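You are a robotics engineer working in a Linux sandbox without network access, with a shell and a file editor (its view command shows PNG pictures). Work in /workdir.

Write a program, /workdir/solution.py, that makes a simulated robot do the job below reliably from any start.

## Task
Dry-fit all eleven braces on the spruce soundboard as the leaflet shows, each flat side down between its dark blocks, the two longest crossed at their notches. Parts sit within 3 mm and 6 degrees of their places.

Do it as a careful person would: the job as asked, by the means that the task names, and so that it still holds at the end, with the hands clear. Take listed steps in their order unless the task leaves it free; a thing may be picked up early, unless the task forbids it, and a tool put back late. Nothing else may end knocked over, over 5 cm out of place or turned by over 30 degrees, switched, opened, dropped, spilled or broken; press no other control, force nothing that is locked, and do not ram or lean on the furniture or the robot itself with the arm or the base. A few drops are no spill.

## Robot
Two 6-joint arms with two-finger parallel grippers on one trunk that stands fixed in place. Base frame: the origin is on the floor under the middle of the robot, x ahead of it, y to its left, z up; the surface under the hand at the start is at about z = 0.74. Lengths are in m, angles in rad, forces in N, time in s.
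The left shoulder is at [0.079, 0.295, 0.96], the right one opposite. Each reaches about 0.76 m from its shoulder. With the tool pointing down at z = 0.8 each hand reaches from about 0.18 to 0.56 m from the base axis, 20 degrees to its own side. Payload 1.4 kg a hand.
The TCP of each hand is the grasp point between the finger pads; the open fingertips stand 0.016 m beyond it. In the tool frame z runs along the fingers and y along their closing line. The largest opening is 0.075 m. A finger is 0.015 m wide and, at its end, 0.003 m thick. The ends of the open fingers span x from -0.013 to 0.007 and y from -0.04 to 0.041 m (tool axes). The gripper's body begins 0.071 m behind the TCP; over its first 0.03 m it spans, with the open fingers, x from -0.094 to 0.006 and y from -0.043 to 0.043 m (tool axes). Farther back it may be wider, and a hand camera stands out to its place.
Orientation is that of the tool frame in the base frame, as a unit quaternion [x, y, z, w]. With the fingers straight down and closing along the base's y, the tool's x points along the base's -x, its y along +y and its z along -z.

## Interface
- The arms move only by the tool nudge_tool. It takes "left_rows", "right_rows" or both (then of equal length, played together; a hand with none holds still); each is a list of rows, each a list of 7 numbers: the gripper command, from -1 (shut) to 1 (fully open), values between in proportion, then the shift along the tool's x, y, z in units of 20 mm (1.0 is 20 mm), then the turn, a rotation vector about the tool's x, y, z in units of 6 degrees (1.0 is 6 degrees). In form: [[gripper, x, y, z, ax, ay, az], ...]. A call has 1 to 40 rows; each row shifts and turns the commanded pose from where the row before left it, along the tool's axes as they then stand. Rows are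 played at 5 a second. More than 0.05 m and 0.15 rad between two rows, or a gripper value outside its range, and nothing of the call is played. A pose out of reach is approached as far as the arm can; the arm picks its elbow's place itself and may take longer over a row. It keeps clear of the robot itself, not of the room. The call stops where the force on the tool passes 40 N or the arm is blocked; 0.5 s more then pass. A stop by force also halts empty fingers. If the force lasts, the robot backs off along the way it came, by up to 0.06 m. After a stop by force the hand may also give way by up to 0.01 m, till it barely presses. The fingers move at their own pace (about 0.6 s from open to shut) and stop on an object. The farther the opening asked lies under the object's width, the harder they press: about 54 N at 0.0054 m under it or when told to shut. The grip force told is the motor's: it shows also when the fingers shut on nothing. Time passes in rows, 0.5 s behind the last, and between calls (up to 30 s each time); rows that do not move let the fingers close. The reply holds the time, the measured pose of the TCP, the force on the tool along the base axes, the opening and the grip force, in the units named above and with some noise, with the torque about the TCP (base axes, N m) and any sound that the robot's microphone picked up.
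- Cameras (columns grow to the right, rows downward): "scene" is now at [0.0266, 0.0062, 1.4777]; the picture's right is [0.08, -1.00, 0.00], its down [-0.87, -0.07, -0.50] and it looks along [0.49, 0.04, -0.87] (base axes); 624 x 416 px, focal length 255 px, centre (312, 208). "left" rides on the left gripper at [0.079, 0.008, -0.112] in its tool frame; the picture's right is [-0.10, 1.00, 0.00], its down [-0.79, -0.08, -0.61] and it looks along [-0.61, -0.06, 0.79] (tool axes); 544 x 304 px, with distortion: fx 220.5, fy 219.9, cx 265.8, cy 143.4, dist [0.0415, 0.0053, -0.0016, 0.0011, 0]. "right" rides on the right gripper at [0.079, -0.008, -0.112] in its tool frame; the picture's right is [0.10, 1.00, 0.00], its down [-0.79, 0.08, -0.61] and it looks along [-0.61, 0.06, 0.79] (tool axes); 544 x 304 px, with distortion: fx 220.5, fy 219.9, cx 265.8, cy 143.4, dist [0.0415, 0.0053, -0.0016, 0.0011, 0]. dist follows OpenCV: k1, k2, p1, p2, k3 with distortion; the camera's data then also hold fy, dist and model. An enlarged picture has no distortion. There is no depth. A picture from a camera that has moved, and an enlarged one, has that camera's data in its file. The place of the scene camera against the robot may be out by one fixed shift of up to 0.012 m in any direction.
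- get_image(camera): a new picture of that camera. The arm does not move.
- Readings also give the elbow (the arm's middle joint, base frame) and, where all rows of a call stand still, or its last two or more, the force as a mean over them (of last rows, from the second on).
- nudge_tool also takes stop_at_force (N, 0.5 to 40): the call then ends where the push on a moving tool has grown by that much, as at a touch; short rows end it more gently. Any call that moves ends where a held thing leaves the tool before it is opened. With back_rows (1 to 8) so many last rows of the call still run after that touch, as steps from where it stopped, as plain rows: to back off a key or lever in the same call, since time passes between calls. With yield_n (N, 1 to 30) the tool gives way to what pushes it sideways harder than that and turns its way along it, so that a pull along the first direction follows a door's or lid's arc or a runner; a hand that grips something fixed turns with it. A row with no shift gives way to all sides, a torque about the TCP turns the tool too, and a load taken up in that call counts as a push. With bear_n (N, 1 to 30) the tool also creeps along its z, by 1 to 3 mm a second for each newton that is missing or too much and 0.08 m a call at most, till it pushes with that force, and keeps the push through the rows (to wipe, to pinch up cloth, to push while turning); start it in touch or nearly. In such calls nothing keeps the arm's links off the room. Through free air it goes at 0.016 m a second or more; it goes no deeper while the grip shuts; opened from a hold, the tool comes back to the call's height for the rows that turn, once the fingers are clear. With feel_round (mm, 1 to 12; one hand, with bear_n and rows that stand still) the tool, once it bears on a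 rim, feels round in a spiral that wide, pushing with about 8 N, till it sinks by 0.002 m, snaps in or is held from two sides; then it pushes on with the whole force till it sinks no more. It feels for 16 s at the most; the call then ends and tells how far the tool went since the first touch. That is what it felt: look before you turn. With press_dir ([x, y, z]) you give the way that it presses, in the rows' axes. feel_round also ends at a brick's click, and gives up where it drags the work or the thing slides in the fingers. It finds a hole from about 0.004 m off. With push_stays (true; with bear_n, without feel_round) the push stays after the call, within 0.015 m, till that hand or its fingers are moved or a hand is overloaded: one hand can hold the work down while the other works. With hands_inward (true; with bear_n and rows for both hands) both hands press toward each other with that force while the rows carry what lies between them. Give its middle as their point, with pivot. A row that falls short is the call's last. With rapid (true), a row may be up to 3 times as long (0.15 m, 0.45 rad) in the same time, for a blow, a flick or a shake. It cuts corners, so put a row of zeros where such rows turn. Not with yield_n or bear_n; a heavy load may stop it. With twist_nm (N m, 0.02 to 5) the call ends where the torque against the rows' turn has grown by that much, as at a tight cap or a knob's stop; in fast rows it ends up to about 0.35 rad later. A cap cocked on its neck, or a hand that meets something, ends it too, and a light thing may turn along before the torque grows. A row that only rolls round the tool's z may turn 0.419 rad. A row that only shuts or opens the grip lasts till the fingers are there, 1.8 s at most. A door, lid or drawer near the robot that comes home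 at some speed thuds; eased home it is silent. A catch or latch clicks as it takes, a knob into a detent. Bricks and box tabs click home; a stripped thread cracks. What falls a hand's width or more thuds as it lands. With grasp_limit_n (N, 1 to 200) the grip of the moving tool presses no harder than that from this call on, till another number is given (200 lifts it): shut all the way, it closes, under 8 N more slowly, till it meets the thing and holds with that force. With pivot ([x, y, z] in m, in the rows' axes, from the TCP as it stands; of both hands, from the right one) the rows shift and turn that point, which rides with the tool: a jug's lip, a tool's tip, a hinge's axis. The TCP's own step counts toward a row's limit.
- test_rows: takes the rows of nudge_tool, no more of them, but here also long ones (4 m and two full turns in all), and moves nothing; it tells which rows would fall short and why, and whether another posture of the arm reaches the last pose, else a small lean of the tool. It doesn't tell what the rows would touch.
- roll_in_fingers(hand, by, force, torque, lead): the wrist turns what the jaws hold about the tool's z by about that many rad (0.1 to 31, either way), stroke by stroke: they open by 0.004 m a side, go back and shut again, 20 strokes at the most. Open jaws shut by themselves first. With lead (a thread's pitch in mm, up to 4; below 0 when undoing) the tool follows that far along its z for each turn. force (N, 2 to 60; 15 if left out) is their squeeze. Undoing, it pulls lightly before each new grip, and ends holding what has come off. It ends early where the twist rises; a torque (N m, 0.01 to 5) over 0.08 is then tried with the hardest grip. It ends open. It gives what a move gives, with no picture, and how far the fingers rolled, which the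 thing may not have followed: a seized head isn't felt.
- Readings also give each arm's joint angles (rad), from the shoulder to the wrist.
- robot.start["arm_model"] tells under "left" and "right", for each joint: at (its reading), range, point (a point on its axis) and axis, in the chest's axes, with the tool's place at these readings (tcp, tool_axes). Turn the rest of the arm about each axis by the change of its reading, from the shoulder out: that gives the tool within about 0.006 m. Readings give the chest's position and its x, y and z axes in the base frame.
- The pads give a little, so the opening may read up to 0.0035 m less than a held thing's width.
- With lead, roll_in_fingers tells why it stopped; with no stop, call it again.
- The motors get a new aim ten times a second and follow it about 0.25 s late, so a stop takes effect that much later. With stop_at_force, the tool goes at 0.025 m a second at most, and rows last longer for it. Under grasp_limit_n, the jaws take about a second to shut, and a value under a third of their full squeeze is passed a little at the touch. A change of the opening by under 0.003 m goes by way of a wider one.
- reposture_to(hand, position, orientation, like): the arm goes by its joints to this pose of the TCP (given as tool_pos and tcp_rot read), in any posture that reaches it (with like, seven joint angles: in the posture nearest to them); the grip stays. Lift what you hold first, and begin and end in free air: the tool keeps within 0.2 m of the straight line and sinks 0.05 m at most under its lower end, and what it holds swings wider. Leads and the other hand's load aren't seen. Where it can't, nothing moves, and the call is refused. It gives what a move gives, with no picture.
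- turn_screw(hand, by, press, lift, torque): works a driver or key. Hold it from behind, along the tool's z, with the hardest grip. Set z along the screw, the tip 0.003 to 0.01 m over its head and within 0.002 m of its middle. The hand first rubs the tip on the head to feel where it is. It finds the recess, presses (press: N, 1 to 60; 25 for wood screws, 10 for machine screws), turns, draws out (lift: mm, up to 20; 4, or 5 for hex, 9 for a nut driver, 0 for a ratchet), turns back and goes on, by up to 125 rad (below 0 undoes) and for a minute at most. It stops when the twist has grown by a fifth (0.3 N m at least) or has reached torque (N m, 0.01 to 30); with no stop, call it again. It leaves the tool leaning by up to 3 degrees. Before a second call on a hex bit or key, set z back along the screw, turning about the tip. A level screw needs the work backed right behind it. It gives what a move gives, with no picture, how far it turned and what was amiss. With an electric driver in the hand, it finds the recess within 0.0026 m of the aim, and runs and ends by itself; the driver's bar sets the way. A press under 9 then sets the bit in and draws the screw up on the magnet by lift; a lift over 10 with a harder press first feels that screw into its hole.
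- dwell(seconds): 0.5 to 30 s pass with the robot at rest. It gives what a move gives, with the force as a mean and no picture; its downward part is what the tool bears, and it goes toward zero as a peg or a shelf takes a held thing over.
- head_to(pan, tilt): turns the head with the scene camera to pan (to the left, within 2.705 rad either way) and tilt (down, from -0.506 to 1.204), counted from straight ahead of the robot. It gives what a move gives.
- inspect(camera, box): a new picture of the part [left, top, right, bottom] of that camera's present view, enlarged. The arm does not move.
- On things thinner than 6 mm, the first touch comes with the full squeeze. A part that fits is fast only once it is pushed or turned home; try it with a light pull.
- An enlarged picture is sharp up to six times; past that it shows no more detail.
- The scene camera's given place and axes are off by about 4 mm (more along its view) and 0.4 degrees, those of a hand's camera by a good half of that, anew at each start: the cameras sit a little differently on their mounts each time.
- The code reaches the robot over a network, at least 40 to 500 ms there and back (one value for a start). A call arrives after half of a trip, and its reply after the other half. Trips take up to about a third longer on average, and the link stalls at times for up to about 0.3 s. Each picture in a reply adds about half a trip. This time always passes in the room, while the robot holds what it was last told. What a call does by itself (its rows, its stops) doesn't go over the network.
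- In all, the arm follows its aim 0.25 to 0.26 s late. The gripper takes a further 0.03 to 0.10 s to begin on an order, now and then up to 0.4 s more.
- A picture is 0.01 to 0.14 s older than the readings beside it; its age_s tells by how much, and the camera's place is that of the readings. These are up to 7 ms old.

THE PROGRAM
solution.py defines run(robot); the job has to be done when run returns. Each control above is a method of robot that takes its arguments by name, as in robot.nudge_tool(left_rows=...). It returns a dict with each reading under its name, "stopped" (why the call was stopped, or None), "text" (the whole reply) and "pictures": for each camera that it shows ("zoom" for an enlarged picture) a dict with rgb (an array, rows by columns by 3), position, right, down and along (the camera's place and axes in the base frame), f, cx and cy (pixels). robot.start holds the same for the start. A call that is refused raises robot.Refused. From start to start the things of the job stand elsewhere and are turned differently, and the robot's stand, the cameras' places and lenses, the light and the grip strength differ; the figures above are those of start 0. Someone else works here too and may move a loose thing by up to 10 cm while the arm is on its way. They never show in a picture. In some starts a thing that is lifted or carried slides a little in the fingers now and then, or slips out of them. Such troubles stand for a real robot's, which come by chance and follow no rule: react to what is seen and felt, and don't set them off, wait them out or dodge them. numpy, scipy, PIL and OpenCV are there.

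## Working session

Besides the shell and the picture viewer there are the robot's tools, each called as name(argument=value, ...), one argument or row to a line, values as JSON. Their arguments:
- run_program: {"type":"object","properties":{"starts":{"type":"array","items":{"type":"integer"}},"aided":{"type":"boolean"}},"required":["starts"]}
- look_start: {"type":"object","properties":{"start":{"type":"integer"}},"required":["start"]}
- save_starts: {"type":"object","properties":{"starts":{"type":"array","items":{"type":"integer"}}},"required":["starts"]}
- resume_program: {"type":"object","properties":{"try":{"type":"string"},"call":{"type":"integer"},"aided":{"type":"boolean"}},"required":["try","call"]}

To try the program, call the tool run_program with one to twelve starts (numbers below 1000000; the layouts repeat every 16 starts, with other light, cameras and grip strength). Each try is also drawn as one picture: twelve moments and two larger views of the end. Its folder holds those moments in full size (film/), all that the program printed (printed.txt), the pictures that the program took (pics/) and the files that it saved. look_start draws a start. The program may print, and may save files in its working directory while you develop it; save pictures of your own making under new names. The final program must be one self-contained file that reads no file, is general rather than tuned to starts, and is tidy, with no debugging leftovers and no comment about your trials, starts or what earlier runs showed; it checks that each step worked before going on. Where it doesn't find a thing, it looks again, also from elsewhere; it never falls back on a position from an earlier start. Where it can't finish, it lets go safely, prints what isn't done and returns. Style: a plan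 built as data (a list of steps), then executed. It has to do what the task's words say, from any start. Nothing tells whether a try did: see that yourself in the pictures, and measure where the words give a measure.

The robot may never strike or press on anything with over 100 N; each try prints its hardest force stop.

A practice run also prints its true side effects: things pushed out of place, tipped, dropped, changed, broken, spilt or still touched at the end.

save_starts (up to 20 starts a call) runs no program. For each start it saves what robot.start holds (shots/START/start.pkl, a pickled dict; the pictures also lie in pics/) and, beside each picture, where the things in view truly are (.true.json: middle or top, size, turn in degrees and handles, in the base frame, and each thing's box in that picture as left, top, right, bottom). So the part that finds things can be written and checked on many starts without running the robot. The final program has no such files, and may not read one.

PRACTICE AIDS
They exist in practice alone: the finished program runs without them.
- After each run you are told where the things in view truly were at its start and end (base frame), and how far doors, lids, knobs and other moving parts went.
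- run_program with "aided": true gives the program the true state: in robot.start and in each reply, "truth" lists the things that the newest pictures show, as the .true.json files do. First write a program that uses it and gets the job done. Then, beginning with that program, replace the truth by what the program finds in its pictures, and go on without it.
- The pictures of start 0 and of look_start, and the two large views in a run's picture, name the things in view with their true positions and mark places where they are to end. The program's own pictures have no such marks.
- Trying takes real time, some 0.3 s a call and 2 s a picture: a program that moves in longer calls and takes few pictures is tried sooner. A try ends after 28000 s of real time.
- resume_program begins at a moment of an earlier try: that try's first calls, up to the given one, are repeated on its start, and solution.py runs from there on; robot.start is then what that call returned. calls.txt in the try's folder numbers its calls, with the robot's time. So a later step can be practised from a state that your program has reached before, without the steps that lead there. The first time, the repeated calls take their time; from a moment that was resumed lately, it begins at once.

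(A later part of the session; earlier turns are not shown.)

```bash
cd /workdir && cat src/e_arm.py
```

```text
# ---------------------------------------------------------------- the arms

class Setback(Exception):
    """A step did not go as planned; the job goes on from a fresh look at the table."""


class Rethink(Setback):
    """A closer look has overtaken the plan; the job goes on from what that look has shown."""


class Link:
    """The line to the robot, with its latest readings."""

    def __init__(self, robot):
        self.robot, self.readings, self.first_pictures = robot, dict(robot.start), robot.start["pictures"]

    def call(self, control, **arguments):
        try:
            reply = getattr(self.robot, control)(**arguments)
        except self.robot.Refused as refusal:
            raise Setback(f"{control} was refused: {refusal}") from refusal
        self.readings.update(reply)
        return reply


def camera_pose(picture):
    return pose(orthonormal(np.column_stack([picture["right"], picture["down"], picture["along"]])),
                picture["position"])


class ArmModel:
    """Where a hand truly is for given readings, learnt from its camera's views of the soundboard.

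    Its numbers, six to a row: the shoulder's pose error; for each joint its offset, its sag under load,
    its lag behind the command and its play under load; and the camera's pose error on its mount.
    """
    USUAL = np.array([[0, 0, 0, 0, -14, 0], [0, 0, 0, 0, 0, 0], [0, 0.8, 0, 5.2, 9.7, 0],
                      [-4, -0.7, 0, -0.5, -1.4, -0.9], [0, 0, 0, 1.5, 0, 3], [0, 0, 0, 0, 0, 0]]).ravel() * 1e-3
    SPREAD = np.array([[12, 10, 8, 6, 8, 10], [10, 10, 10, 40, 40, 50], [0.1, 0.4, 0.7, 1, 2, 5],
                       [1.5, 1, 1, 1, 1, 1], [0.1, 0.1, 0.1, 2, 2, 2], [2.5, 2.5, 4, 5, 4, 4]]).ravel() * 1e-3
    SCATTER = np.array([0.4, 0.4, 0.4, 1.5, 1.5, 1.5]) * 1e-3
    PLANNING, WORKING, PASSING = (0.07, 4 * MM), (0.025, MM), (0.02, -15 * MM)  # Least joint room and stretch left.

    def __init__(self, hand, mount):
        self.hand, self.told_mount = hand, mount
        self.shoulder = pose(None, SHOULDER_AT * [1, SIDE[hand], 1])
        self.forget()

    def forget(self):
        self.samples, self.covariance = [], np.diag(self.SPREAD ** 2)
        self.adopt(self.USUAL)

    def adopt(self, numbers):
        self.numbers = numbers
        self.base = self.shoulder @ motion(numbers[:6]) @ inv(self.shoulder)
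        self.per_joint = numbers[6:30].reshape(4, 6)
        self.mount = self.told_mount @ motion(numbers[30:])

    def causes(self, q, lead):
        torques = gravity_torques(*arm_frames(self.hand, q))
        return np.array([np.ones(6), torques, np.tanh(lead / 0.004), np.tanh(torques / 0.03)])

    def true_joints(self, q, lead=np.zeros(6)):
        return q + (self.per_joint * self.causes(q, lead)).sum(0)

    def tool(self, q, lead=np.zeros(6)):
        return self.base @ forward(self.hand, self.true_joints(q, lead))

    def joints_for(self, T):
        """The joint readings at which the tool truly has the pose T."""
        q = wanted = inverse(self.hand, inv(self.base) @ T)[0]
        for _ in range(2):
            q = q + wanted - self.true_joints(q)
        return q

    def strain(self, poses, margins=PLANNING):
        """For true tool poses: 0 where the arm is at ease, more near its limits, infinite beyond them."""
        q, stretch = inverse(self.hand, inv(self.base) @ poses)
        room = joint_room(q - self.per_joint[0])
        strain = np.clip(1 - room / 0.3, 0, 1) ** 2 + np.clip(1 - stretch / 0.025, 0, 1) ** 2
        camera = poses[..., :2, :3] @ HAND_CAMERA.mean(0) + poses[..., :2, 3]
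        off_trunk = np.minimum(1.15 + SIDE[self.hand] * q[..., 0], 3 * (np.linalg.norm(camera, axis=-1) - 0.125))
        room = np.minimum(room, np.minimum(off_trunk, 2.67 - q[..., 2]))
        return np.where((room > margins[0]) & (stretch > margins[1]), strain, np.inf)

    def camera(self, q, lead):
        """The camera's pose, and how it changes (in its own axes) with each of the model's numbers."""
        T, joints, axes = arm_frames(self.hand, self.true_joints(q, lead))
        C = T @ self.mount

        def twists(points, directions):
            return np.hstack([np.cross(directions, C[:3, 3] - points) @ C[:3, :3], directions @ C[:3, :3]]).T

        shifts = np.vstack([C[:3, :3].T, np.zeros((3, 3))])
        columns = [shifts, twists(self.shoulder[:3, 3], np.eye(3))]
        columns += [twists(joints, axes) * cause for cause in self.causes(q, lead)] + [np.eye(6)]
        return self.base @ C, np.hstack(columns)

    def doubt(self, q, lead):
        """The spread of the camera's predicted pose."""
        J = self.camera(q, lead)[1]
        return np.sqrt(np.diag(J @ self.covariance @ J.T) + self.SCATTER ** 2)

    def learn(self, q, lead, seen, covariance):
        self.samples.append((q, lead, seen, np.linalg.inv(covariance + np.diag(self.SCATTER ** 2))))
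        for _ in range(3):
            H, g = np.diag(self.SPREAD ** -2), (self.USUAL - self.numbers) / self.SPREAD ** 2
            for q, lead, seen, weight in self.samples:
                C, J = self.camera(q, lead)
                miss = offset(C, seen)
                weight = weight / math.sqrt(1 + (miss @ weight @ miss / 30))
                H, g = H + J.T @ weight @ J, g + J.T @ weight @ miss
            self.covariance = np.linalg.inv(H)
            self.adopt(self.numbers + self.covariance @ g)


class Arm:
    """One arm, moved by true poses of its tool."""
    ROW_UNITS = np.array([0.02] * 3 + [6 * DEG] * 3)
    SHAKE = np.array([0.45, 1.3, -1.3, 1.0, 0.8, 0.8])  # How a tremor that frees the joints is shared among them.
    MOST_URGE = np.array([0.008, 0.028, 0.016, 0.016, 0.012, 0.01])
    WIDEST = 0.075
    CRUISE_Z = 0.80
    SQUEEZE = 25

    def __init__(self, link, hand):
        self.link, self.hand, side = link, hand, SIDE[hand]
        self.model = ArmModel(hand, inv(self.as_read()) @ camera_pose(link.first_pictures[hand]))
        self.command = self.as_read()
        self.urge = np.zeros(6)  # What is added to the joints' commands against friction and weight.
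        self.opening = self.WIDEST
        self.drift = np.eye(4)  # What the latest look adds to the model.
        self.load = self.hold = None  # The brace in the fingers, and its pose in the tool's axes.
        self.parking = pose(tool_turn(-0.5 * side, 0.27, -0.15 * side), (0.17, 0.6 * side, 0.95))

    def sense(self, name):
        return self.link.readings[f"{self.hand}_{name}"]

    def as_read(self):
        return pose(Rotation.from_quat(self.sense("tcp_rot")).as_matrix(), self.sense("tool_pos"))

    def state(self):
        """The joint readings, and how far the command is ahead of them."""
        q = inverse(self.hand, self.as_read())[0]
        return q, inverse(self.hand, self.command)[0] - q

    @property
    def T(self):
        return self.drift @ self.model.tool(*self.state())

    @property
    def aim(self):
        return self.drift @ self.model.tool(inverse(self.hand, self.command)[0] - self.urge)

    def joints_for(self, T):
        return self.model.joints_for(inv(self.drift) @ T)

    def solids(self):
        hand = [apply(self.T, solid) for solid in HAND_SOLIDS + finger_solids(self.sense("finger_gap"))]
        limbs = limb_solids(self.hand, self.model.true_joints(*self.state()))
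        return hand + [apply(self.model.base, solid) for solid in limbs]

    def load_solids(self):
        return [apply(self.T @ self.hold, solid) for solid in self.load.shape.solids] if self.load else []

    def limbs_at(self, T):
        """Points all over the arm, without its hand, when the tool has the pose T."""
        return apply(self.model.base, filled(limb_solids(self.hand, inverse(self.hand, inv(self.model.base) @ T)[0])))

    def bulk(self):
        """Points all over the hand and its load, in the tool's axes."""
        points = [filled(HAND_SOLIDS), *finger_solids(max(self.opening, 0.015))]
        if self.load is not None:
            points.append(apply(self.hold, np.vstack([self.load.shape.corners, self.load.shape.middles])))
        return np.vstack(points)

    def lifted(self, T):
        """The pose T, raised to where hand and load are clear of the work, even if the load should tilt a little."""
        overhang = np.linalg.norm(apply(self.hold, self.load.shape.ends), axis=1).max() if self.load else 0
        return shifted(T, max(self.CRUISE_Z + 0.2 * overhang - apply(T, self.bulk())[:, 2].min(), 0) * EZ)

    def trust(self, camera):
        """Goes by the pose in which a look has found the hand's camera."""
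        self.drift = camera.T @ inv(self.model.tool(*self.state()) @ self.model.mount)

    def anchor(self):
        """In free air: makes the pose that the robot holds as its command the one that is reckoned with here."""
        q = inverse(self.hand, self.command)[0]
        self.link.call("reposture_to", hand=self.hand, position=self.command[:3, 3].tolist(),
                       orientation=Rotation.from_matrix(self.command[:3, :3]).as_quat().tolist(),
                       like=[float(angle) for angle in joints_as_read(self.hand, q)])

    def play(self, joint_rows, **options):
        """Plays one row for each set of joint angles, or more where the step is too long for one."""
        stops = [self.command] + [forward(self.hand, np.clip(q, JOINT_LOW + 0.01, JOINT_HIGH - 0.01)) for q in joint_rows]
        stops = [T for a, b in zip(stops, stops[1:]) for T in self.line(a, b, 0.036)]
        for first in range(0, len(stops), 40):
            rows, reached = [], self.command
            for T in stops[first:first + 40]:
                row = np.round(offset(reached, T) / self.ROW_UNITS, 2)
                reached = reached @ motion(row * self.ROW_UNITS)
                rows.append([round(2 * self.opening / self.WIDEST - 1, 2), *row.tolist()])
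            reply = self.link.call("nudge_tool", **{self.hand + "_rows": rows}, **options)
            if reply["stopped"] or "out of reach" in reply["text"]:
                self.command, self.urge = self.as_read(), np.zeros(6)
                raise Setback(reply["stopped"] or f"a pose was out of the {self.hand} arm's reach")
            self.command = reached

    def set_opening(self, opening):
        self.opening = float(opening)
        self.play([inverse(self.hand, self.command)[0]] * 5, grasp_limit_n=self.SQUEEZE)

    def relax(self):
        """Stops pressing on whatever the tool touches."""
        self.urge = np.zeros(6)
        self.play([self.state()[0]])

    def grips(self, width):
        """Whether the shut fingers hold something of that width."""
        return max(width - 4 * MM, 1.5 * MM) < self.sense("finger_gap") < width + 1.5 * MM

    def has_lost_load(self):
        return self.load is not None and (self.sense("finger_gap") < 1.5 * MM or self.opening > 0)

    def line(self, start, goal, pace):
        """Poses along the straight way, pace (m) apart."""
        change = offset(start, goal)
        count = int(max(np.linalg.norm(change[:3]) / pace, np.linalg.norm(change[3:]) / (4 * pace))) + 1
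        return [between(start, goal, (i + 1) / count) for i in range(count)]

    def follow(self, poses, tremor=0.0):
        """Goes through poses. A tremor (rad) keeps the joints from sticking, so that they follow closely."""
        swings = tremor * (-1.0) ** np.arange(len(poses))
        self.play([self.joints_for(T) + self.urge + swing * self.SHAKE for T, swing in zip(poses, swings)])

    def glide(self, goal, pace=0.015):
        self.follow(self.line(self.aim, goal, pace))

    def creep(self, goal, pace=MM):
        """Goes straight and slowly, under a slight tremor that dies away at the end."""
        poses = self.line(self.aim, goal, pace)
        self.follow(poses + [goal] * 8, np.r_[np.full(len(poses) + 4, 0.013), 0.01, 0.007, 0.004, 0])

    def settle(self, goal):
        """Comes to rest on a pose in free air, under a tremor that dies away."""
        poses = self.line(self.aim, goal, 0.01)
        self.follow(poses + [goal] * 16, np.r_[np.zeros(len(poses)), np.linspace(0.028, 0.006, 15), 0])

    def home_in(self, goal, within=0.8 * MM):
        """In free air: works off what the joints' friction has left of the way to a pose."""
        points = np.vstack([FINGERTIP] + ([apply(self.hold, self.load.shape.ends)] if self.load else []))
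        for _ in range(8):
            miss = np.abs((apply(self.T, points) - apply(goal, points)) * [1, 1, 0.65]).max()
            if miss < within:
                return
            lag = self.joints_for(goal) - self.joints_for(self.T)
            self.urge = np.clip(self.urge + 0.8 * lag, -self.MOST_URGE, self.MOST_URGE)
            self.follow([goal] * 4, np.array([0.006, 0.005, 0.003, 0]))
            within *= 1.08
        if miss > 3 * MM:
            raise Setback(f"something holds up the {self.hand} hand")

    def swing(self, start, goal, tuck):
        """Poses of a level swing about the shoulder from start to goal, drawn in by tuck (m) on the way."""
        q0, q1 = (inverse(self.hand, T)[0] for T in (start, goal))
        headings = [q[0] + q[5] for q in (q0, q1)]
        tilts = [pose(rot(-heading * EZ) @ T[:3, :3]) for heading, T in zip(headings, (start, goal))]
        bulk = self.bulk()
        lows = [apply(T, bulk)[:, 2].min() for T in (start, goal)]
        poses = []
        for part in np.linspace(0, 1, int(np.abs(q1 - q0) @ [10, 8, 8, 3, 3, 6] + 80 * tuck) + 2):
            q = q0 + part * (q1 - q0)
            R = rot((q[0] + q[5]) * EZ) @ between(*tilts, part)[:3, :3]
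            inward = -tuck * min(1.0, 2 * math.sin(math.pi * part)) * rot(q[0] * EZ) @ EX
            T = pose(R, apply(forward(self.hand, q), WRIST_IN_TOOL) + inward - R @ WRIST_IN_TOOL)
            poses.append(shifted(T, (np.interp(part, (0, 1), lows) - apply(T, bulk)[:, 2].min()) * EZ))
        return poses

    def travel(self, goal, ground, other=None):
        """Goes up, across and down to a pose, clear of what stands on the table and of the other arm, if given."""
        start, end, bulk = self.lifted(self.aim), self.lifted(goal), self.bulk()
        neighbour = other and cKDTree(np.vstack([apply(other.T, other.bulk()), other.limbs_at(other.T)]))

        def is_clear(poses):
            points = apply_each(poses, bulk)
            clear = self.model.strain(poses, ArmModel.PASSING) < np.inf
            clear &= (points[..., 2] > ground.at(points) + 0.01).all(1)
            if neighbour:
                clear &= neighbour.query(points, distance_upper_bound=0.02)[0].min(1) > 0.015
            return clear[1:-1].all()

        for rise, tuck in itertools.product((0, 0.05), (0, 0.02, 0.05, 0.09, 0.14)):
            across = self.swing(shifted(start, rise * EZ), shifted(end, rise * EZ), tuck)
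            if is_clear(np.array(across)):
                stops, self.urge = [self.aim] + across + [goal], np.zeros(6)
                paces = [0.01] + [0.02 if self.load else 0.03] * (len(across) - 1) + [0.012]
                self.follow([T for a, b, pace in zip(stops, stops[1:], paces) for T in self.line(a, b, pace)])
                return
        raise Setback(f"no clear way for the {self.hand} arm")

    def rise(self):
        """Goes straight up, slowly at first, till hand and load are clear."""
        top = self.lifted(self.aim)
        if top[2, 3] > self.aim[2, 3] + 0.02:
            self.follow(self.line(self.aim, shifted(self.aim, 0.022 * EZ), 2 * MM), 0.01)
        self.glide(self.lifted(top), 8 * MM)

    def park(self, ground):
        """Goes out of the other arm's way and of the scene camera's view, to where its camera sees the soundboard."""
        if np.linalg.norm(offset(self.T, self.parking)) > 0.1:
            self.travel(self.parking, ground)
            self.anchor()
            self.drift = np.eye(4)


# ---------------------------------------------------------------- the cameras

class Eyes:
    """Takes pictures and marks in them what the robot itself hides."""
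    TABLE = box((0.17, -0.76, TABLE_Z), (0.9, 0.76, TABLE_Z))

    def __init__(self, link, arms, bench):
        self.link, self.arms, self.bench = link, arms, bench
        self.wide = None

    def turn_head(self, pan, tilt):
        self.link.call("head_to", pan=pan, tilt=tilt)
        self.wide = self.link.call("get_image", camera="scene")["pictures"]["scene"]

    def enlarged(self, camera, corners):
        return self.link.call("inspect", camera=camera, box=np.ravel(corners).tolist())["pictures"]["zoom"]

    def stitched(self, points, f):
        """A scene picture with the focal length f that covers the points, put together from enlarged parts."""
        X = apply(inv(camera_pose(self.wide)), points)
        centre, size = np.array([self.wide["cx"], self.wide["cy"]]), np.array(self.wide["rgb"].shape[1::-1])
        zoom, overlap = f / self.wide["f"], 8
        pixels, whole = np.clip(self.wide["f"] * X[:, :2] / X[:, 2:] + centre, 0, size) * zoom, np.floor(size * zoom)
        low, high = pixels.min(0), pixels.max(0)
        counts = np.maximum(np.ceil((high - low) / size - 0.2), 1).astype(int)
        span = np.minimum(counts * (size - overlap) + overlap, whole).astype(int)
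        origin = np.round(np.clip((low + high - span) / 2, 0, whole - span))
        rgb, centre = np.zeros((span[1], span[0], 3), np.uint8), centre * zoom - origin
        for x in np.round(np.linspace(0, span[0] - size[0], counts[0])):
            for y in np.round(np.linspace(0, span[1] - size[1], counts[1])):
                corner = origin + [x, y]
                part = self.enlarged("scene", np.array([corner, corner + size]) / zoom)
                scale = f / part["f"]
                shift = centre - 0.5 - scale * (np.array([part["cx"], part["cy"]]) - 0.5)
                cv2.warpAffine(part["rgb"], np.column_stack([scale * np.eye(2), shift]), tuple(span.tolist()), rgb,
                               cv2.INTER_LINEAR, cv2.BORDER_TRANSPARENT)
        return dict(part, rgb=rgb, f=f, cx=centre[0], cy=centre[1])

    def scene(self, points=TABLE, f=1200.0):
        picture = self.stitched(points, f)
        told = Body(camera_pose(picture))
        if self.bench.scene_error is None:
            view = View(picture, Body(np.eye(4), [4 * MM, 4 * MM, 8 * MM, 0.007, 0.007, 0.007], told))
        else:
            view = View(picture, Body(self.bench.scene_error, parent=told))
        view.hidden = view.paint([solid for arm in self.arms.values() for solid in arm.solids()], 3)
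        return view

    def hand(self, arm, points=None):
        """A view from an arm's own camera, once it is at rest: the whole, or enlarged round the points."""
        plain = self.link.first_pictures[arm.hand]
        span = size = np.array(plain["rgb"].shape[1::-1], float)
        low = np.zeros(2)
        if points is not None:
            X = apply(inv(arm.T @ arm.model.mount), points)
            lens = np.array([[plain["f"], 0, plain["cx"]], [0, plain["f"], plain["cy"]], [0, 0, 1]], float)
            pixels = cv2.projectPoints(X, np.zeros(3), np.zeros(3), lens, np.array(plain["dist"], float))[0][:, 0]
            span = size * np.clip(1.1 * (np.ptp(pixels, axis=0) / size).max(), 1 / 5.5, 1)
            low = np.clip((pixels.min(0) + pixels.max(0) - span) / 2, 0, size - span)
        for _ in range(4):
            before = arm.as_read()
            picture = self.enlarged(arm.hand, [low, low + span])
            if np.linalg.norm(offset(before, arm.as_read()) * [1, 1, 1, 0.1, 0.1, 0.1]) < MM:
                break
        view = View(picture, Body(arm.T @ arm.model.mount, 2 * arm.model.doubt(*arm.state())))
        own = [apply(arm.T, solid) for solid in finger_solids(arm.sense("finger_gap")) + [PALM]]
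        view.hidden = view.paint(own, 3 * view.f / plain["f"]) | view.paint(self.arms[OTHER[arm.hand]].solids(), 3)
        return view
```

```bash
cd /workdir && cat src/f_plan.py
```

```text
# ---------------------------------------------------------------- choosing grips and places

TIP_HEIGHT = 2 * MM
STAND_OFF = pose(None, -0.05 * EZ)
PITCHES = np.array([0, 14, -14, 27, -27, 37, 44, 48]) * DEG
ROLLS = np.outer([8, 16, 24, 32, 40], [1, -1]).ravel() * DEG
PLAYS = np.array([0, 2.5, 4.5, 7, 10]) * MM  # Room between a brace and each open finger ...
PLAY_COSTS = np.array([np.inf, 2.0, 0.5, 0.1, 0])  # ... and what speaks against having no more.


@functools.cache
def grips(shape, quarter):
    """The grips from above on a brace rolled by quarter: tool poses in its frame, widths held and costs."""
    reach, found = shape.length / 2 - 9 * MM, []
    for x in np.linspace(-reach, reach, 2 * min(int(reach / (3 * MM)), 16) + 1):
        height = shape.top(x)
        if abs(x - shape.notch) < 15 * MM or height < (0.75 * shape.height if quarter % 2 else min(10.5 * MM, shape.height)):
            continue
        for heading, pitch in itertools.product((0, math.pi), PITCHES):
            R = tool_turn(heading, pitch)
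            G = inv(shape.rolled(quarter)) @ pose(R, (x - (R @ PAD_POINT)[0], 0, TIP_HEIGHT - (PAD @ R[2]).min()))
            if quarter % 2:
                G[2, 3] = height / 2
            marks = apply(inv(G), shape.marks)
            mark_in_view = ((marks[:, 0] > 0.008) & (marks[:, 0] < 0.06)).any()
            off_notch = max(abs(x - shape.notch) - 45 * MM, 0) if shape is SHORT_CROSS else 0
            cost = pitch ** 2 + 10 * (x / shape.length) ** 2 + 4 * abs(x) + 25 * off_notch + 0.15 * (not mark_in_view)
            on_taper = quarter % 2 and height < shape.height
            found.append((G, height if quarter % 2 else shape.width, cost + on_taper))
    return tuple(np.array(column) for column in zip(*found))


def gripped_quarter(hold):
    """The roll in which a held brace would lie if it were put down with the fingers from above."""
    return round(math.atan2(-hold[2, 1], -hold[2, 2]) / (math.pi / 2)) % 4


def squared(shape, hold):
    """A brace's pose in the tool's axes once the closing pads have centred it and turned it flat to them."""
    footing = hold @ inv(shape.rolled(gripped_quarter(hold)))
    grip = apply(inv(hold), PAD_POINT)[0] * EX
    grip[2] = shape.top(grip[0]) / 2
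    across = footing[:3, 1] * np.sign(footing[1, 1])
    R = rot(unit(np.cross(across, EY)) * math.acos(min(across[1], 1.0))) @ hold[:3, :3]
    return pose(R, apply(hold, grip) * [1, 0, 1] - R @ grip)


def carrying(shape, poses, hold):
    """The tool poses that bring a held brace to resting poses, or just above if the fingertips stand out below it."""
    tips = apply(shape.rolled(gripped_quarter(hold)) @ inv(hold), PAD)[:, 2].min()
    return pose(None, max(-tips, 0) * EZ) @ np.asarray(poses) @ inv(hold)


def nudges(shape, quarter):
    """Ways to shift a lying brace with shut fingers, in its footing's frame: the point touched, and the change."""
    reach, (width, height) = shape.length / 2, shape.across(quarter)
    for end, side in itertools.product((-1, 1), (-1, 1)):
        pivot = pose(None, -0.45 * end * reach * EX)
        swing = pivot @ pose(rot(-end * side * 40 * DEG * EZ)) @ inv(pivot)
        yield np.array([end * (reach - 7 * MM), side * width / 2, 0]), swing
    for sign, far in itertools.product((-1, 1), (0.025, 0.06)):
        yield sign * reach * EX, pose(None, -sign * far * EX)
        yield sign * width / 2 * EY, pose(None, -sign * far * EY)
        yield height * EZ, pose(None, sign * far * EY)


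def best_of_each_turn(poses, costs, span=1.0):
    """Among grips with a finite cost, the cheapest one for each orientation and each span (m) along the brace."""
    best = {}
    for i in np.argsort(costs):
        if np.isfinite(costs[i]):
            best.setdefault((*np.round(poses[i][:3, :3], 2).ravel(), round(poses[i][0, 3] / span)), i)
    return list(best.values())


def cheapest(options):
    return min((option for option in options if option), key=lambda option: option.cost, default=None)


class Room:
    """Tells where a hand fits among the things on the table."""
    RIM = np.vstack([np.linspace(a, b, 5) for a, b in zip(FINGER, FINGER[1:])])
    FINGERS = np.array([(x, side * (1e-6 + outer * thick), z) for x, z, thick in RIM
                        for outer in (0, 1) for side in (-1, 1)])
    HAND = filled(HAND_SOLIDS)

    def __init__(self, relief):
        self.relief, self.near, self.far = relief, relief.widened(MM), relief.widened(12 * MM)

    def fingers_fit(self, poses, gaps):
        points = apply_each(poses, self.FINGERS + np.reshape(gaps, (-1, 1, 1)) / 2 * np.sign(self.FINGERS) * EY)
        return (points[..., 2] > self.near.at(points) - MM).all(1)

    def fits(self, poses, gaps):
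        points = apply_each(poses, self.HAND)
        return (points[..., 2] > self.far.at(points) + 4 * MM).all(1) & self.fingers_fit(poses, gaps)

    def play(self, poses, widths):
        """For tool poses round things of these widths: the index of the largest play that the fingers can have."""
        wider = [self.fingers_fit(poses, widths + 2 * play) for play in PLAYS[1:]]
        return np.cumprod(wider, 0).sum(0) * self.fits(poses, widths)

    def opening(self, T, width):
        return width + 2 * PLAYS[max(self.play(T[None], width)[0], 1)]

    def admits(self, arm, T, gap):
        """Whether a tool pose will do, if only just."""
        return arm.model.strain(inv(arm.drift) @ T, ArmModel.WORKING) < np.inf and self.fits(shifted(T, MM * EZ)[None], gap)

    def effort(self, arm, poses, widths):
        """What speaks against each of these tool poses; infinite where the hand cannot get or does not fit."""
        effort = arm.model.strain(poses)
        able = np.isfinite(effort)
        effort[able] += PLAY_COSTS[self.play(poses[able], np.broadcast_to(widths, len(poses))[able])]
        return effort


Step = collections.namedtuple("Step", "action details")  # A method of Workshop, and its arguments.
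Option = collections.namedtuple("Option", "cost steps")
Pick = collections.namedtuple("Pick", "cost arm grip hold width")  # grip: the tool's pose in the brace's frame.


class Planner:
    """Chooses the steps that bring one brace into its slot or nearer to it; without a slot, out of the way."""
    REGRIP_COST, HAND_OVER_COST, NUDGE_COST, DETOUR_COST = 1.2, 3.0, 4.0, 9.0
    SHELL = np.vstack([filled(HAND_SOLIDS, 5), Room.FINGERS + 8 * MM * EY * np.sign(Room.FINGERS)])

    def __init__(self, arms, bench, brace, slot, random, whim=0.0):
        self.arms, self.bench, self.brace, self.shape, self.random = arms, bench, brace, brace.shape, random
        self.whim = whim  # How much chance has a say, so that a choice that has failed is not made again and again.
        self.room = Room(bench.relief(without=brace))
        self.seats = [] if slot is None else slot.seats(bench.soundboard)

    def from_table(self):
        """The best way on from where the brace lies, or None."""
        picks = self.picks(self.brace.T) or self.picks(self.brace.T, ROLLS)
        if not picks or picks[0].cost > self.NUDGE_COST:
            nudge = self.nudge()
            if not picks or nudge and nudge.cost < picks[0].cost:
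                return nudge

        def after(pick, option):
            return option and Option(pick.cost + option.cost, [Step("pick_up", (self.brace, pick))] + option.steps)

        best = cheapest(after(pick, self.into_slot(pick.arm, pick.hold)) for pick in picks)
        for arm in self.arms.values():
            own = [pick for pick in picks if pick.arm is arm]
            span = self.shape.length / 4
            for i in best_of_each_turn([inv(pick.hold) for pick in own], [pick.cost for pick in own], span):
                limit = best.cost - own[i].cost if best else np.inf
                best = cheapest([best, after(own[i], self.from_hand(arm, own[i].hold, limit))])
        return best or self.nudge()

    def from_hand(self, arm, hold, limit=np.inf):
        """The best way on with the brace held so, or None. Ways that cost more than limit may be left out."""
        best = self.into_slot(arm, hold)
        for way, least in ((self.onto_spot, self.REGRIP_COST), (self.into_other_hand, self.HAND_OVER_COST)):
            if least < min(limit, best.cost if best else np.inf):
                best = cheapest([best, way(arm, hold)])
        return best

    def picks(self, T, rolls=(0,)):
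        """The ways to grip the brace at the pose T, best first. A rolled tool reaches farther across a brace."""
        quarter = self.shape.footing(T)[1]
        (G, widths, costs), lying = grips(self.shape, quarter), self.shape.rolled(quarter)
        found = []
        for arm, roll in itertools.product(self.arms.values(), rolls):
            lift = abs(math.sin(roll)) * (self.shape.across(quarter)[0] / 2 + 3.5 * MM)
            rolled = inv(lying) @ pose(rot(roll * EX), lift * EZ) @ lying @ G
            totals = costs + self.room.effort(arm, T @ rolled, widths) + 16 * roll ** 2
            totals += self.whim * self.random.random(len(G))
            found += [Pick(totals[i], arm, rolled[i], inv(G[i]), widths[i]) for i in np.flatnonzero(totals < np.inf)]
        return sorted(found, key=lambda pick: pick.cost)

    def into_slot(self, arm, hold):
        if not self.seats or gripped_quarter(hold):
            return None
        efforts = self.room.effort(arm, carrying(self.shape, self.seats, hold), self.shape.width)
        if efforts.min() == np.inf:
            return None
        return Option(efforts.min(), [Step("insert", (arm, self.seats[efforts.argmin()]))])

    def free_spots(self):
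        """Level places with room round them, as footing frames, and what speaks against going on from each."""
        xs, ys, yaws = np.arange(0.2, 0.66, 0.015), np.arange(-0.5, 0.5, 0.02), np.arange(0, 360, 15) * DEG
        spots = np.repeat([pose(rot(yaw * EZ)) for yaw in yaws], len(xs) * len(ys), 0)
        spots[:, :2, 3] = np.tile(list(itertools.product(xs, ys)), (len(yaws), 1))
        spots[:, 2, 3] = self.room.relief.at(spots[:, :3, 3])
        margin = self.shape.width / 2 + 12 * MM
        highest = self.room.relief.widened(margin)
        lowest = Relief(-self.room.relief.heights * self.bench.clear).widened(margin)
        for count in (3, int(self.shape.length / (10 * MM)) + 2):
            along = apply_each(spots, np.linspace(*self.shape.ends, count))
            spots = spots[highest.at(along).max(1) + lowest.at(along).max(1) < MM]
        spots = spots[spots[:, 2, 3] < SOUNDBOARD_Z - MM]
        remote = np.linalg.norm(spots[:, :2, 3] - (0.33, 0), axis=1)
        onward = self.DETOUR_COST + 10 * remote if self.seats else np.zeros(len(spots))
        G, widths, costs = grips(self.shape, 0)
        for arm, seat in itertools.product(self.arms.values(), self.seats):
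            totals = costs + self.room.effort(arm, seat @ G, widths)
            for i in best_of_each_turn(G, totals, span=0.1):
                onward = np.minimum(onward, totals[i] + 3 * arm.model.strain(spots @ G[i]))
        return spots, onward + remote

    def onto_spot(self, arm, hold):
        """Puts the brace down where it can be gripped anew."""
        spots, onward = self.free_spots
        quarter = gripped_quarter(hold)
        lying = spots @ self.shape.rolled(quarter)
        poses = carrying(self.shape, lying, hold)
        best = np.argsort(onward + 2 * arm.model.strain(poses))[:60]
        totals = onward[best] + 2 * self.room.effort(arm, poses[best], self.shape.across(quarter)[0])
        if not np.isfinite(totals).any():
            return None
        cost = totals.min() + self.REGRIP_COST + self.DETOUR_COST * min(quarter, 4 - quarter)
        return Option(cost, [Step("put_down", (arm, lying[best[totals.argmin()]]))])

    def into_other_hand(self, giver, hold):
        """Hands the brace over in the air. The new grip is from its top or, if that is too far round, its side."""
        taker = self.arms[OTHER[giver.hand]]
        G, widths, costs = grips(self.shape, 1 if gripped_quarter(hold) == 2 else 0)
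        tips, giving = self.SHELL[:, 2] > -0.015, cKDTree(apply(inv(hold), self.SHELL))
        gaps = np.minimum(giving.query(apply_each(G, self.SHELL), distance_upper_bound=0.03)[0], 0.03)
        spare = np.minimum(gaps[:, tips].min(1) - 5 * MM, gaps[:, ~tips].min(1) - 16 * MM)
        costs = np.where(spare > 0, costs + 1.4 - 100 * spare, np.inf)
        if self.seats and gripped_quarter(hold) != 2:
            efforts = [self.room.effort(taker, seat @ G, widths) for seat in self.seats]
            ranks = costs + np.minimum(np.min(efforts, 0), 2 * self.REGRIP_COST)
        else:
            ranks = costs
        options = []
        for i in best_of_each_turn(G, ranks)[:6]:
            cost, T = self.meeting_place(giver, inv(hold), taker, G[i])
            then = cost < np.inf and (self.into_slot(taker, inv(G[i])) or self.onto_spot(taker, inv(G[i])))
            if then:
                step = Step("hand_over", (giver, T, Pick(0, taker, G[i], inv(G[i]), widths[i])))
                options.append(Option(self.HAND_OVER_COST + costs[i] + cost + then.cost, [step] + then.steps))
        return cheapest(options)

    def meeting_place(self, giver, giving, taker, taking):
        """The cost of the best pose in the air for a brace that two hands grip so, and that pose."""
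        up = -unit((giving[:3, 2] + taking[:3, 2]) * [0, 1, 1])
        level = pose(np.array([EX, np.cross(up, EX), up])) @ pose(None, -(giving[:3, 3] + taking[:3, 3]) / 2)
        frames = np.tile(np.eye(4), (1500, 1, 1))
        angles = self.random.uniform(-1, 1, (len(frames), 2)) * (0.3, math.pi)
        frames[:, :3, :3] = Rotation.from_euler("xz", angles).as_matrix()
        frames[:, :3, 3] = self.random.uniform((0.28, -0.3, 0.82), (0.6, 0.3, 0.82), (len(frames), 3))
        totals = angles[:, 0] ** 2 + 3 * np.linalg.norm(frames[:, :2, 3] - self.bench.soundboard[:2, 3], axis=1) + 0.8
        parts = [(giver, frames @ level @ giving), (taker, frames @ level @ taking)]
        for arm, poses in parts:
            totals += arm.model.strain(poses) + arm.model.strain(poses @ STAND_OFF)
            totals -= 2 * SIDE[arm.hand] * apply_each(poses, WRIST_IN_TOOL[None])[:, 0, 1]
        for i in np.argsort(totals)[:min(8, np.isfinite(totals).sum())]:
            one, other = (arm.limbs_at(poses[i]) for arm, poses in parts)
            if cKDTree(one).query(other)[0].min() > 0.05 and all(self.room.play(p[[i]], 0.03) for _, p in parts):
                return totals[i], frames[i] @ level
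        return np.inf, None

    def nudge(self):
        """Where no good grip fits, the shut fingers shift the brace along the table toward where one does."""
        footing, quarter = self.shape.footing(self.brace.T)
        crowded, options = Room(self.bench.relief()), []
        angles = self.random.uniform((-math.pi, -0.4, -1.0), (math.pi, 0.8, 1.0), (3000, 3))
        turns = np.array([pose(R, -R @ FINGERTIP) for R in itertools.starmap(tool_turn, angles)])
        turns[:, 2, 3] -= apply_each(turns, Room.FINGERS)[..., 2].min(1)
        for touch, change in nudges(self.shape, quarter):
            onward = self.prospect([footing @ between(np.eye(4), change, part) @ self.shape.rolled(quarter)
                                    for part in np.linspace(0.15, 1, 7)])
            if onward == np.inf:
                continue
            on_top = touch[2] > 0
            first, last = apply(footing, touch), apply(footing @ change, touch)
            run_up = unit(last - first) * (0 if on_top else 18 * MM)
            for arm in self.arms.values():
                way = [pose(None, at + MM * EZ) @ turns for at in np.linspace(first - run_up, last, 5)]
                totals = np.square(angles[:, 1:]).sum(1) + arm.model.strain(way[0]) + arm.model.strain(way[-1])
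                able = np.argsort(totals)[:min(200, np.isfinite(totals).sum())]
                for room, poses in [(crowded, pose(None, 0.2 * run_up) @ way[0])] + [(self.room, poses) for poses in way]:
                    able = able[room.fits(poses[able], 0)]
                if len(able):
                    start, end = (shifted(way[i][able[0]], -5 * MM * on_top * EZ) for i in (0, -1))
                    cost = self.NUDGE_COST + 0.5 * totals[able[0]] + onward + on_top + self.whim * self.random.random()
                    options.append(Option(cost, [Step("nudge", (self.brace, arm, start, end))]))
        return cheapest(options)

    def prospect(self, way):
        """What speaks against sliding the brace along these poses, and against going on from the last."""
        swept, place = apply_each(np.array(way), self.shape.edges[::5, 0]), way[-1][:3, 3]
        if (self.room.relief.at(swept) > swept[..., 2] + 3 * MM).any() or not lookup(self.bench.clear, Relief.GRID.pixels(place)):
            return np.inf
        sideways = abs(offset(self.brace.T, way[-1])[1])
        picks = self.picks(way[-1]) or self.picks(way[-1], ROLLS)
        remote = np.linalg.norm(np.abs(place[:2]) - (0.33, 0.2))
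        return 30 * sideways + (picks[0].cost if picks else self.DETOUR_COST + 100 * remote)
```

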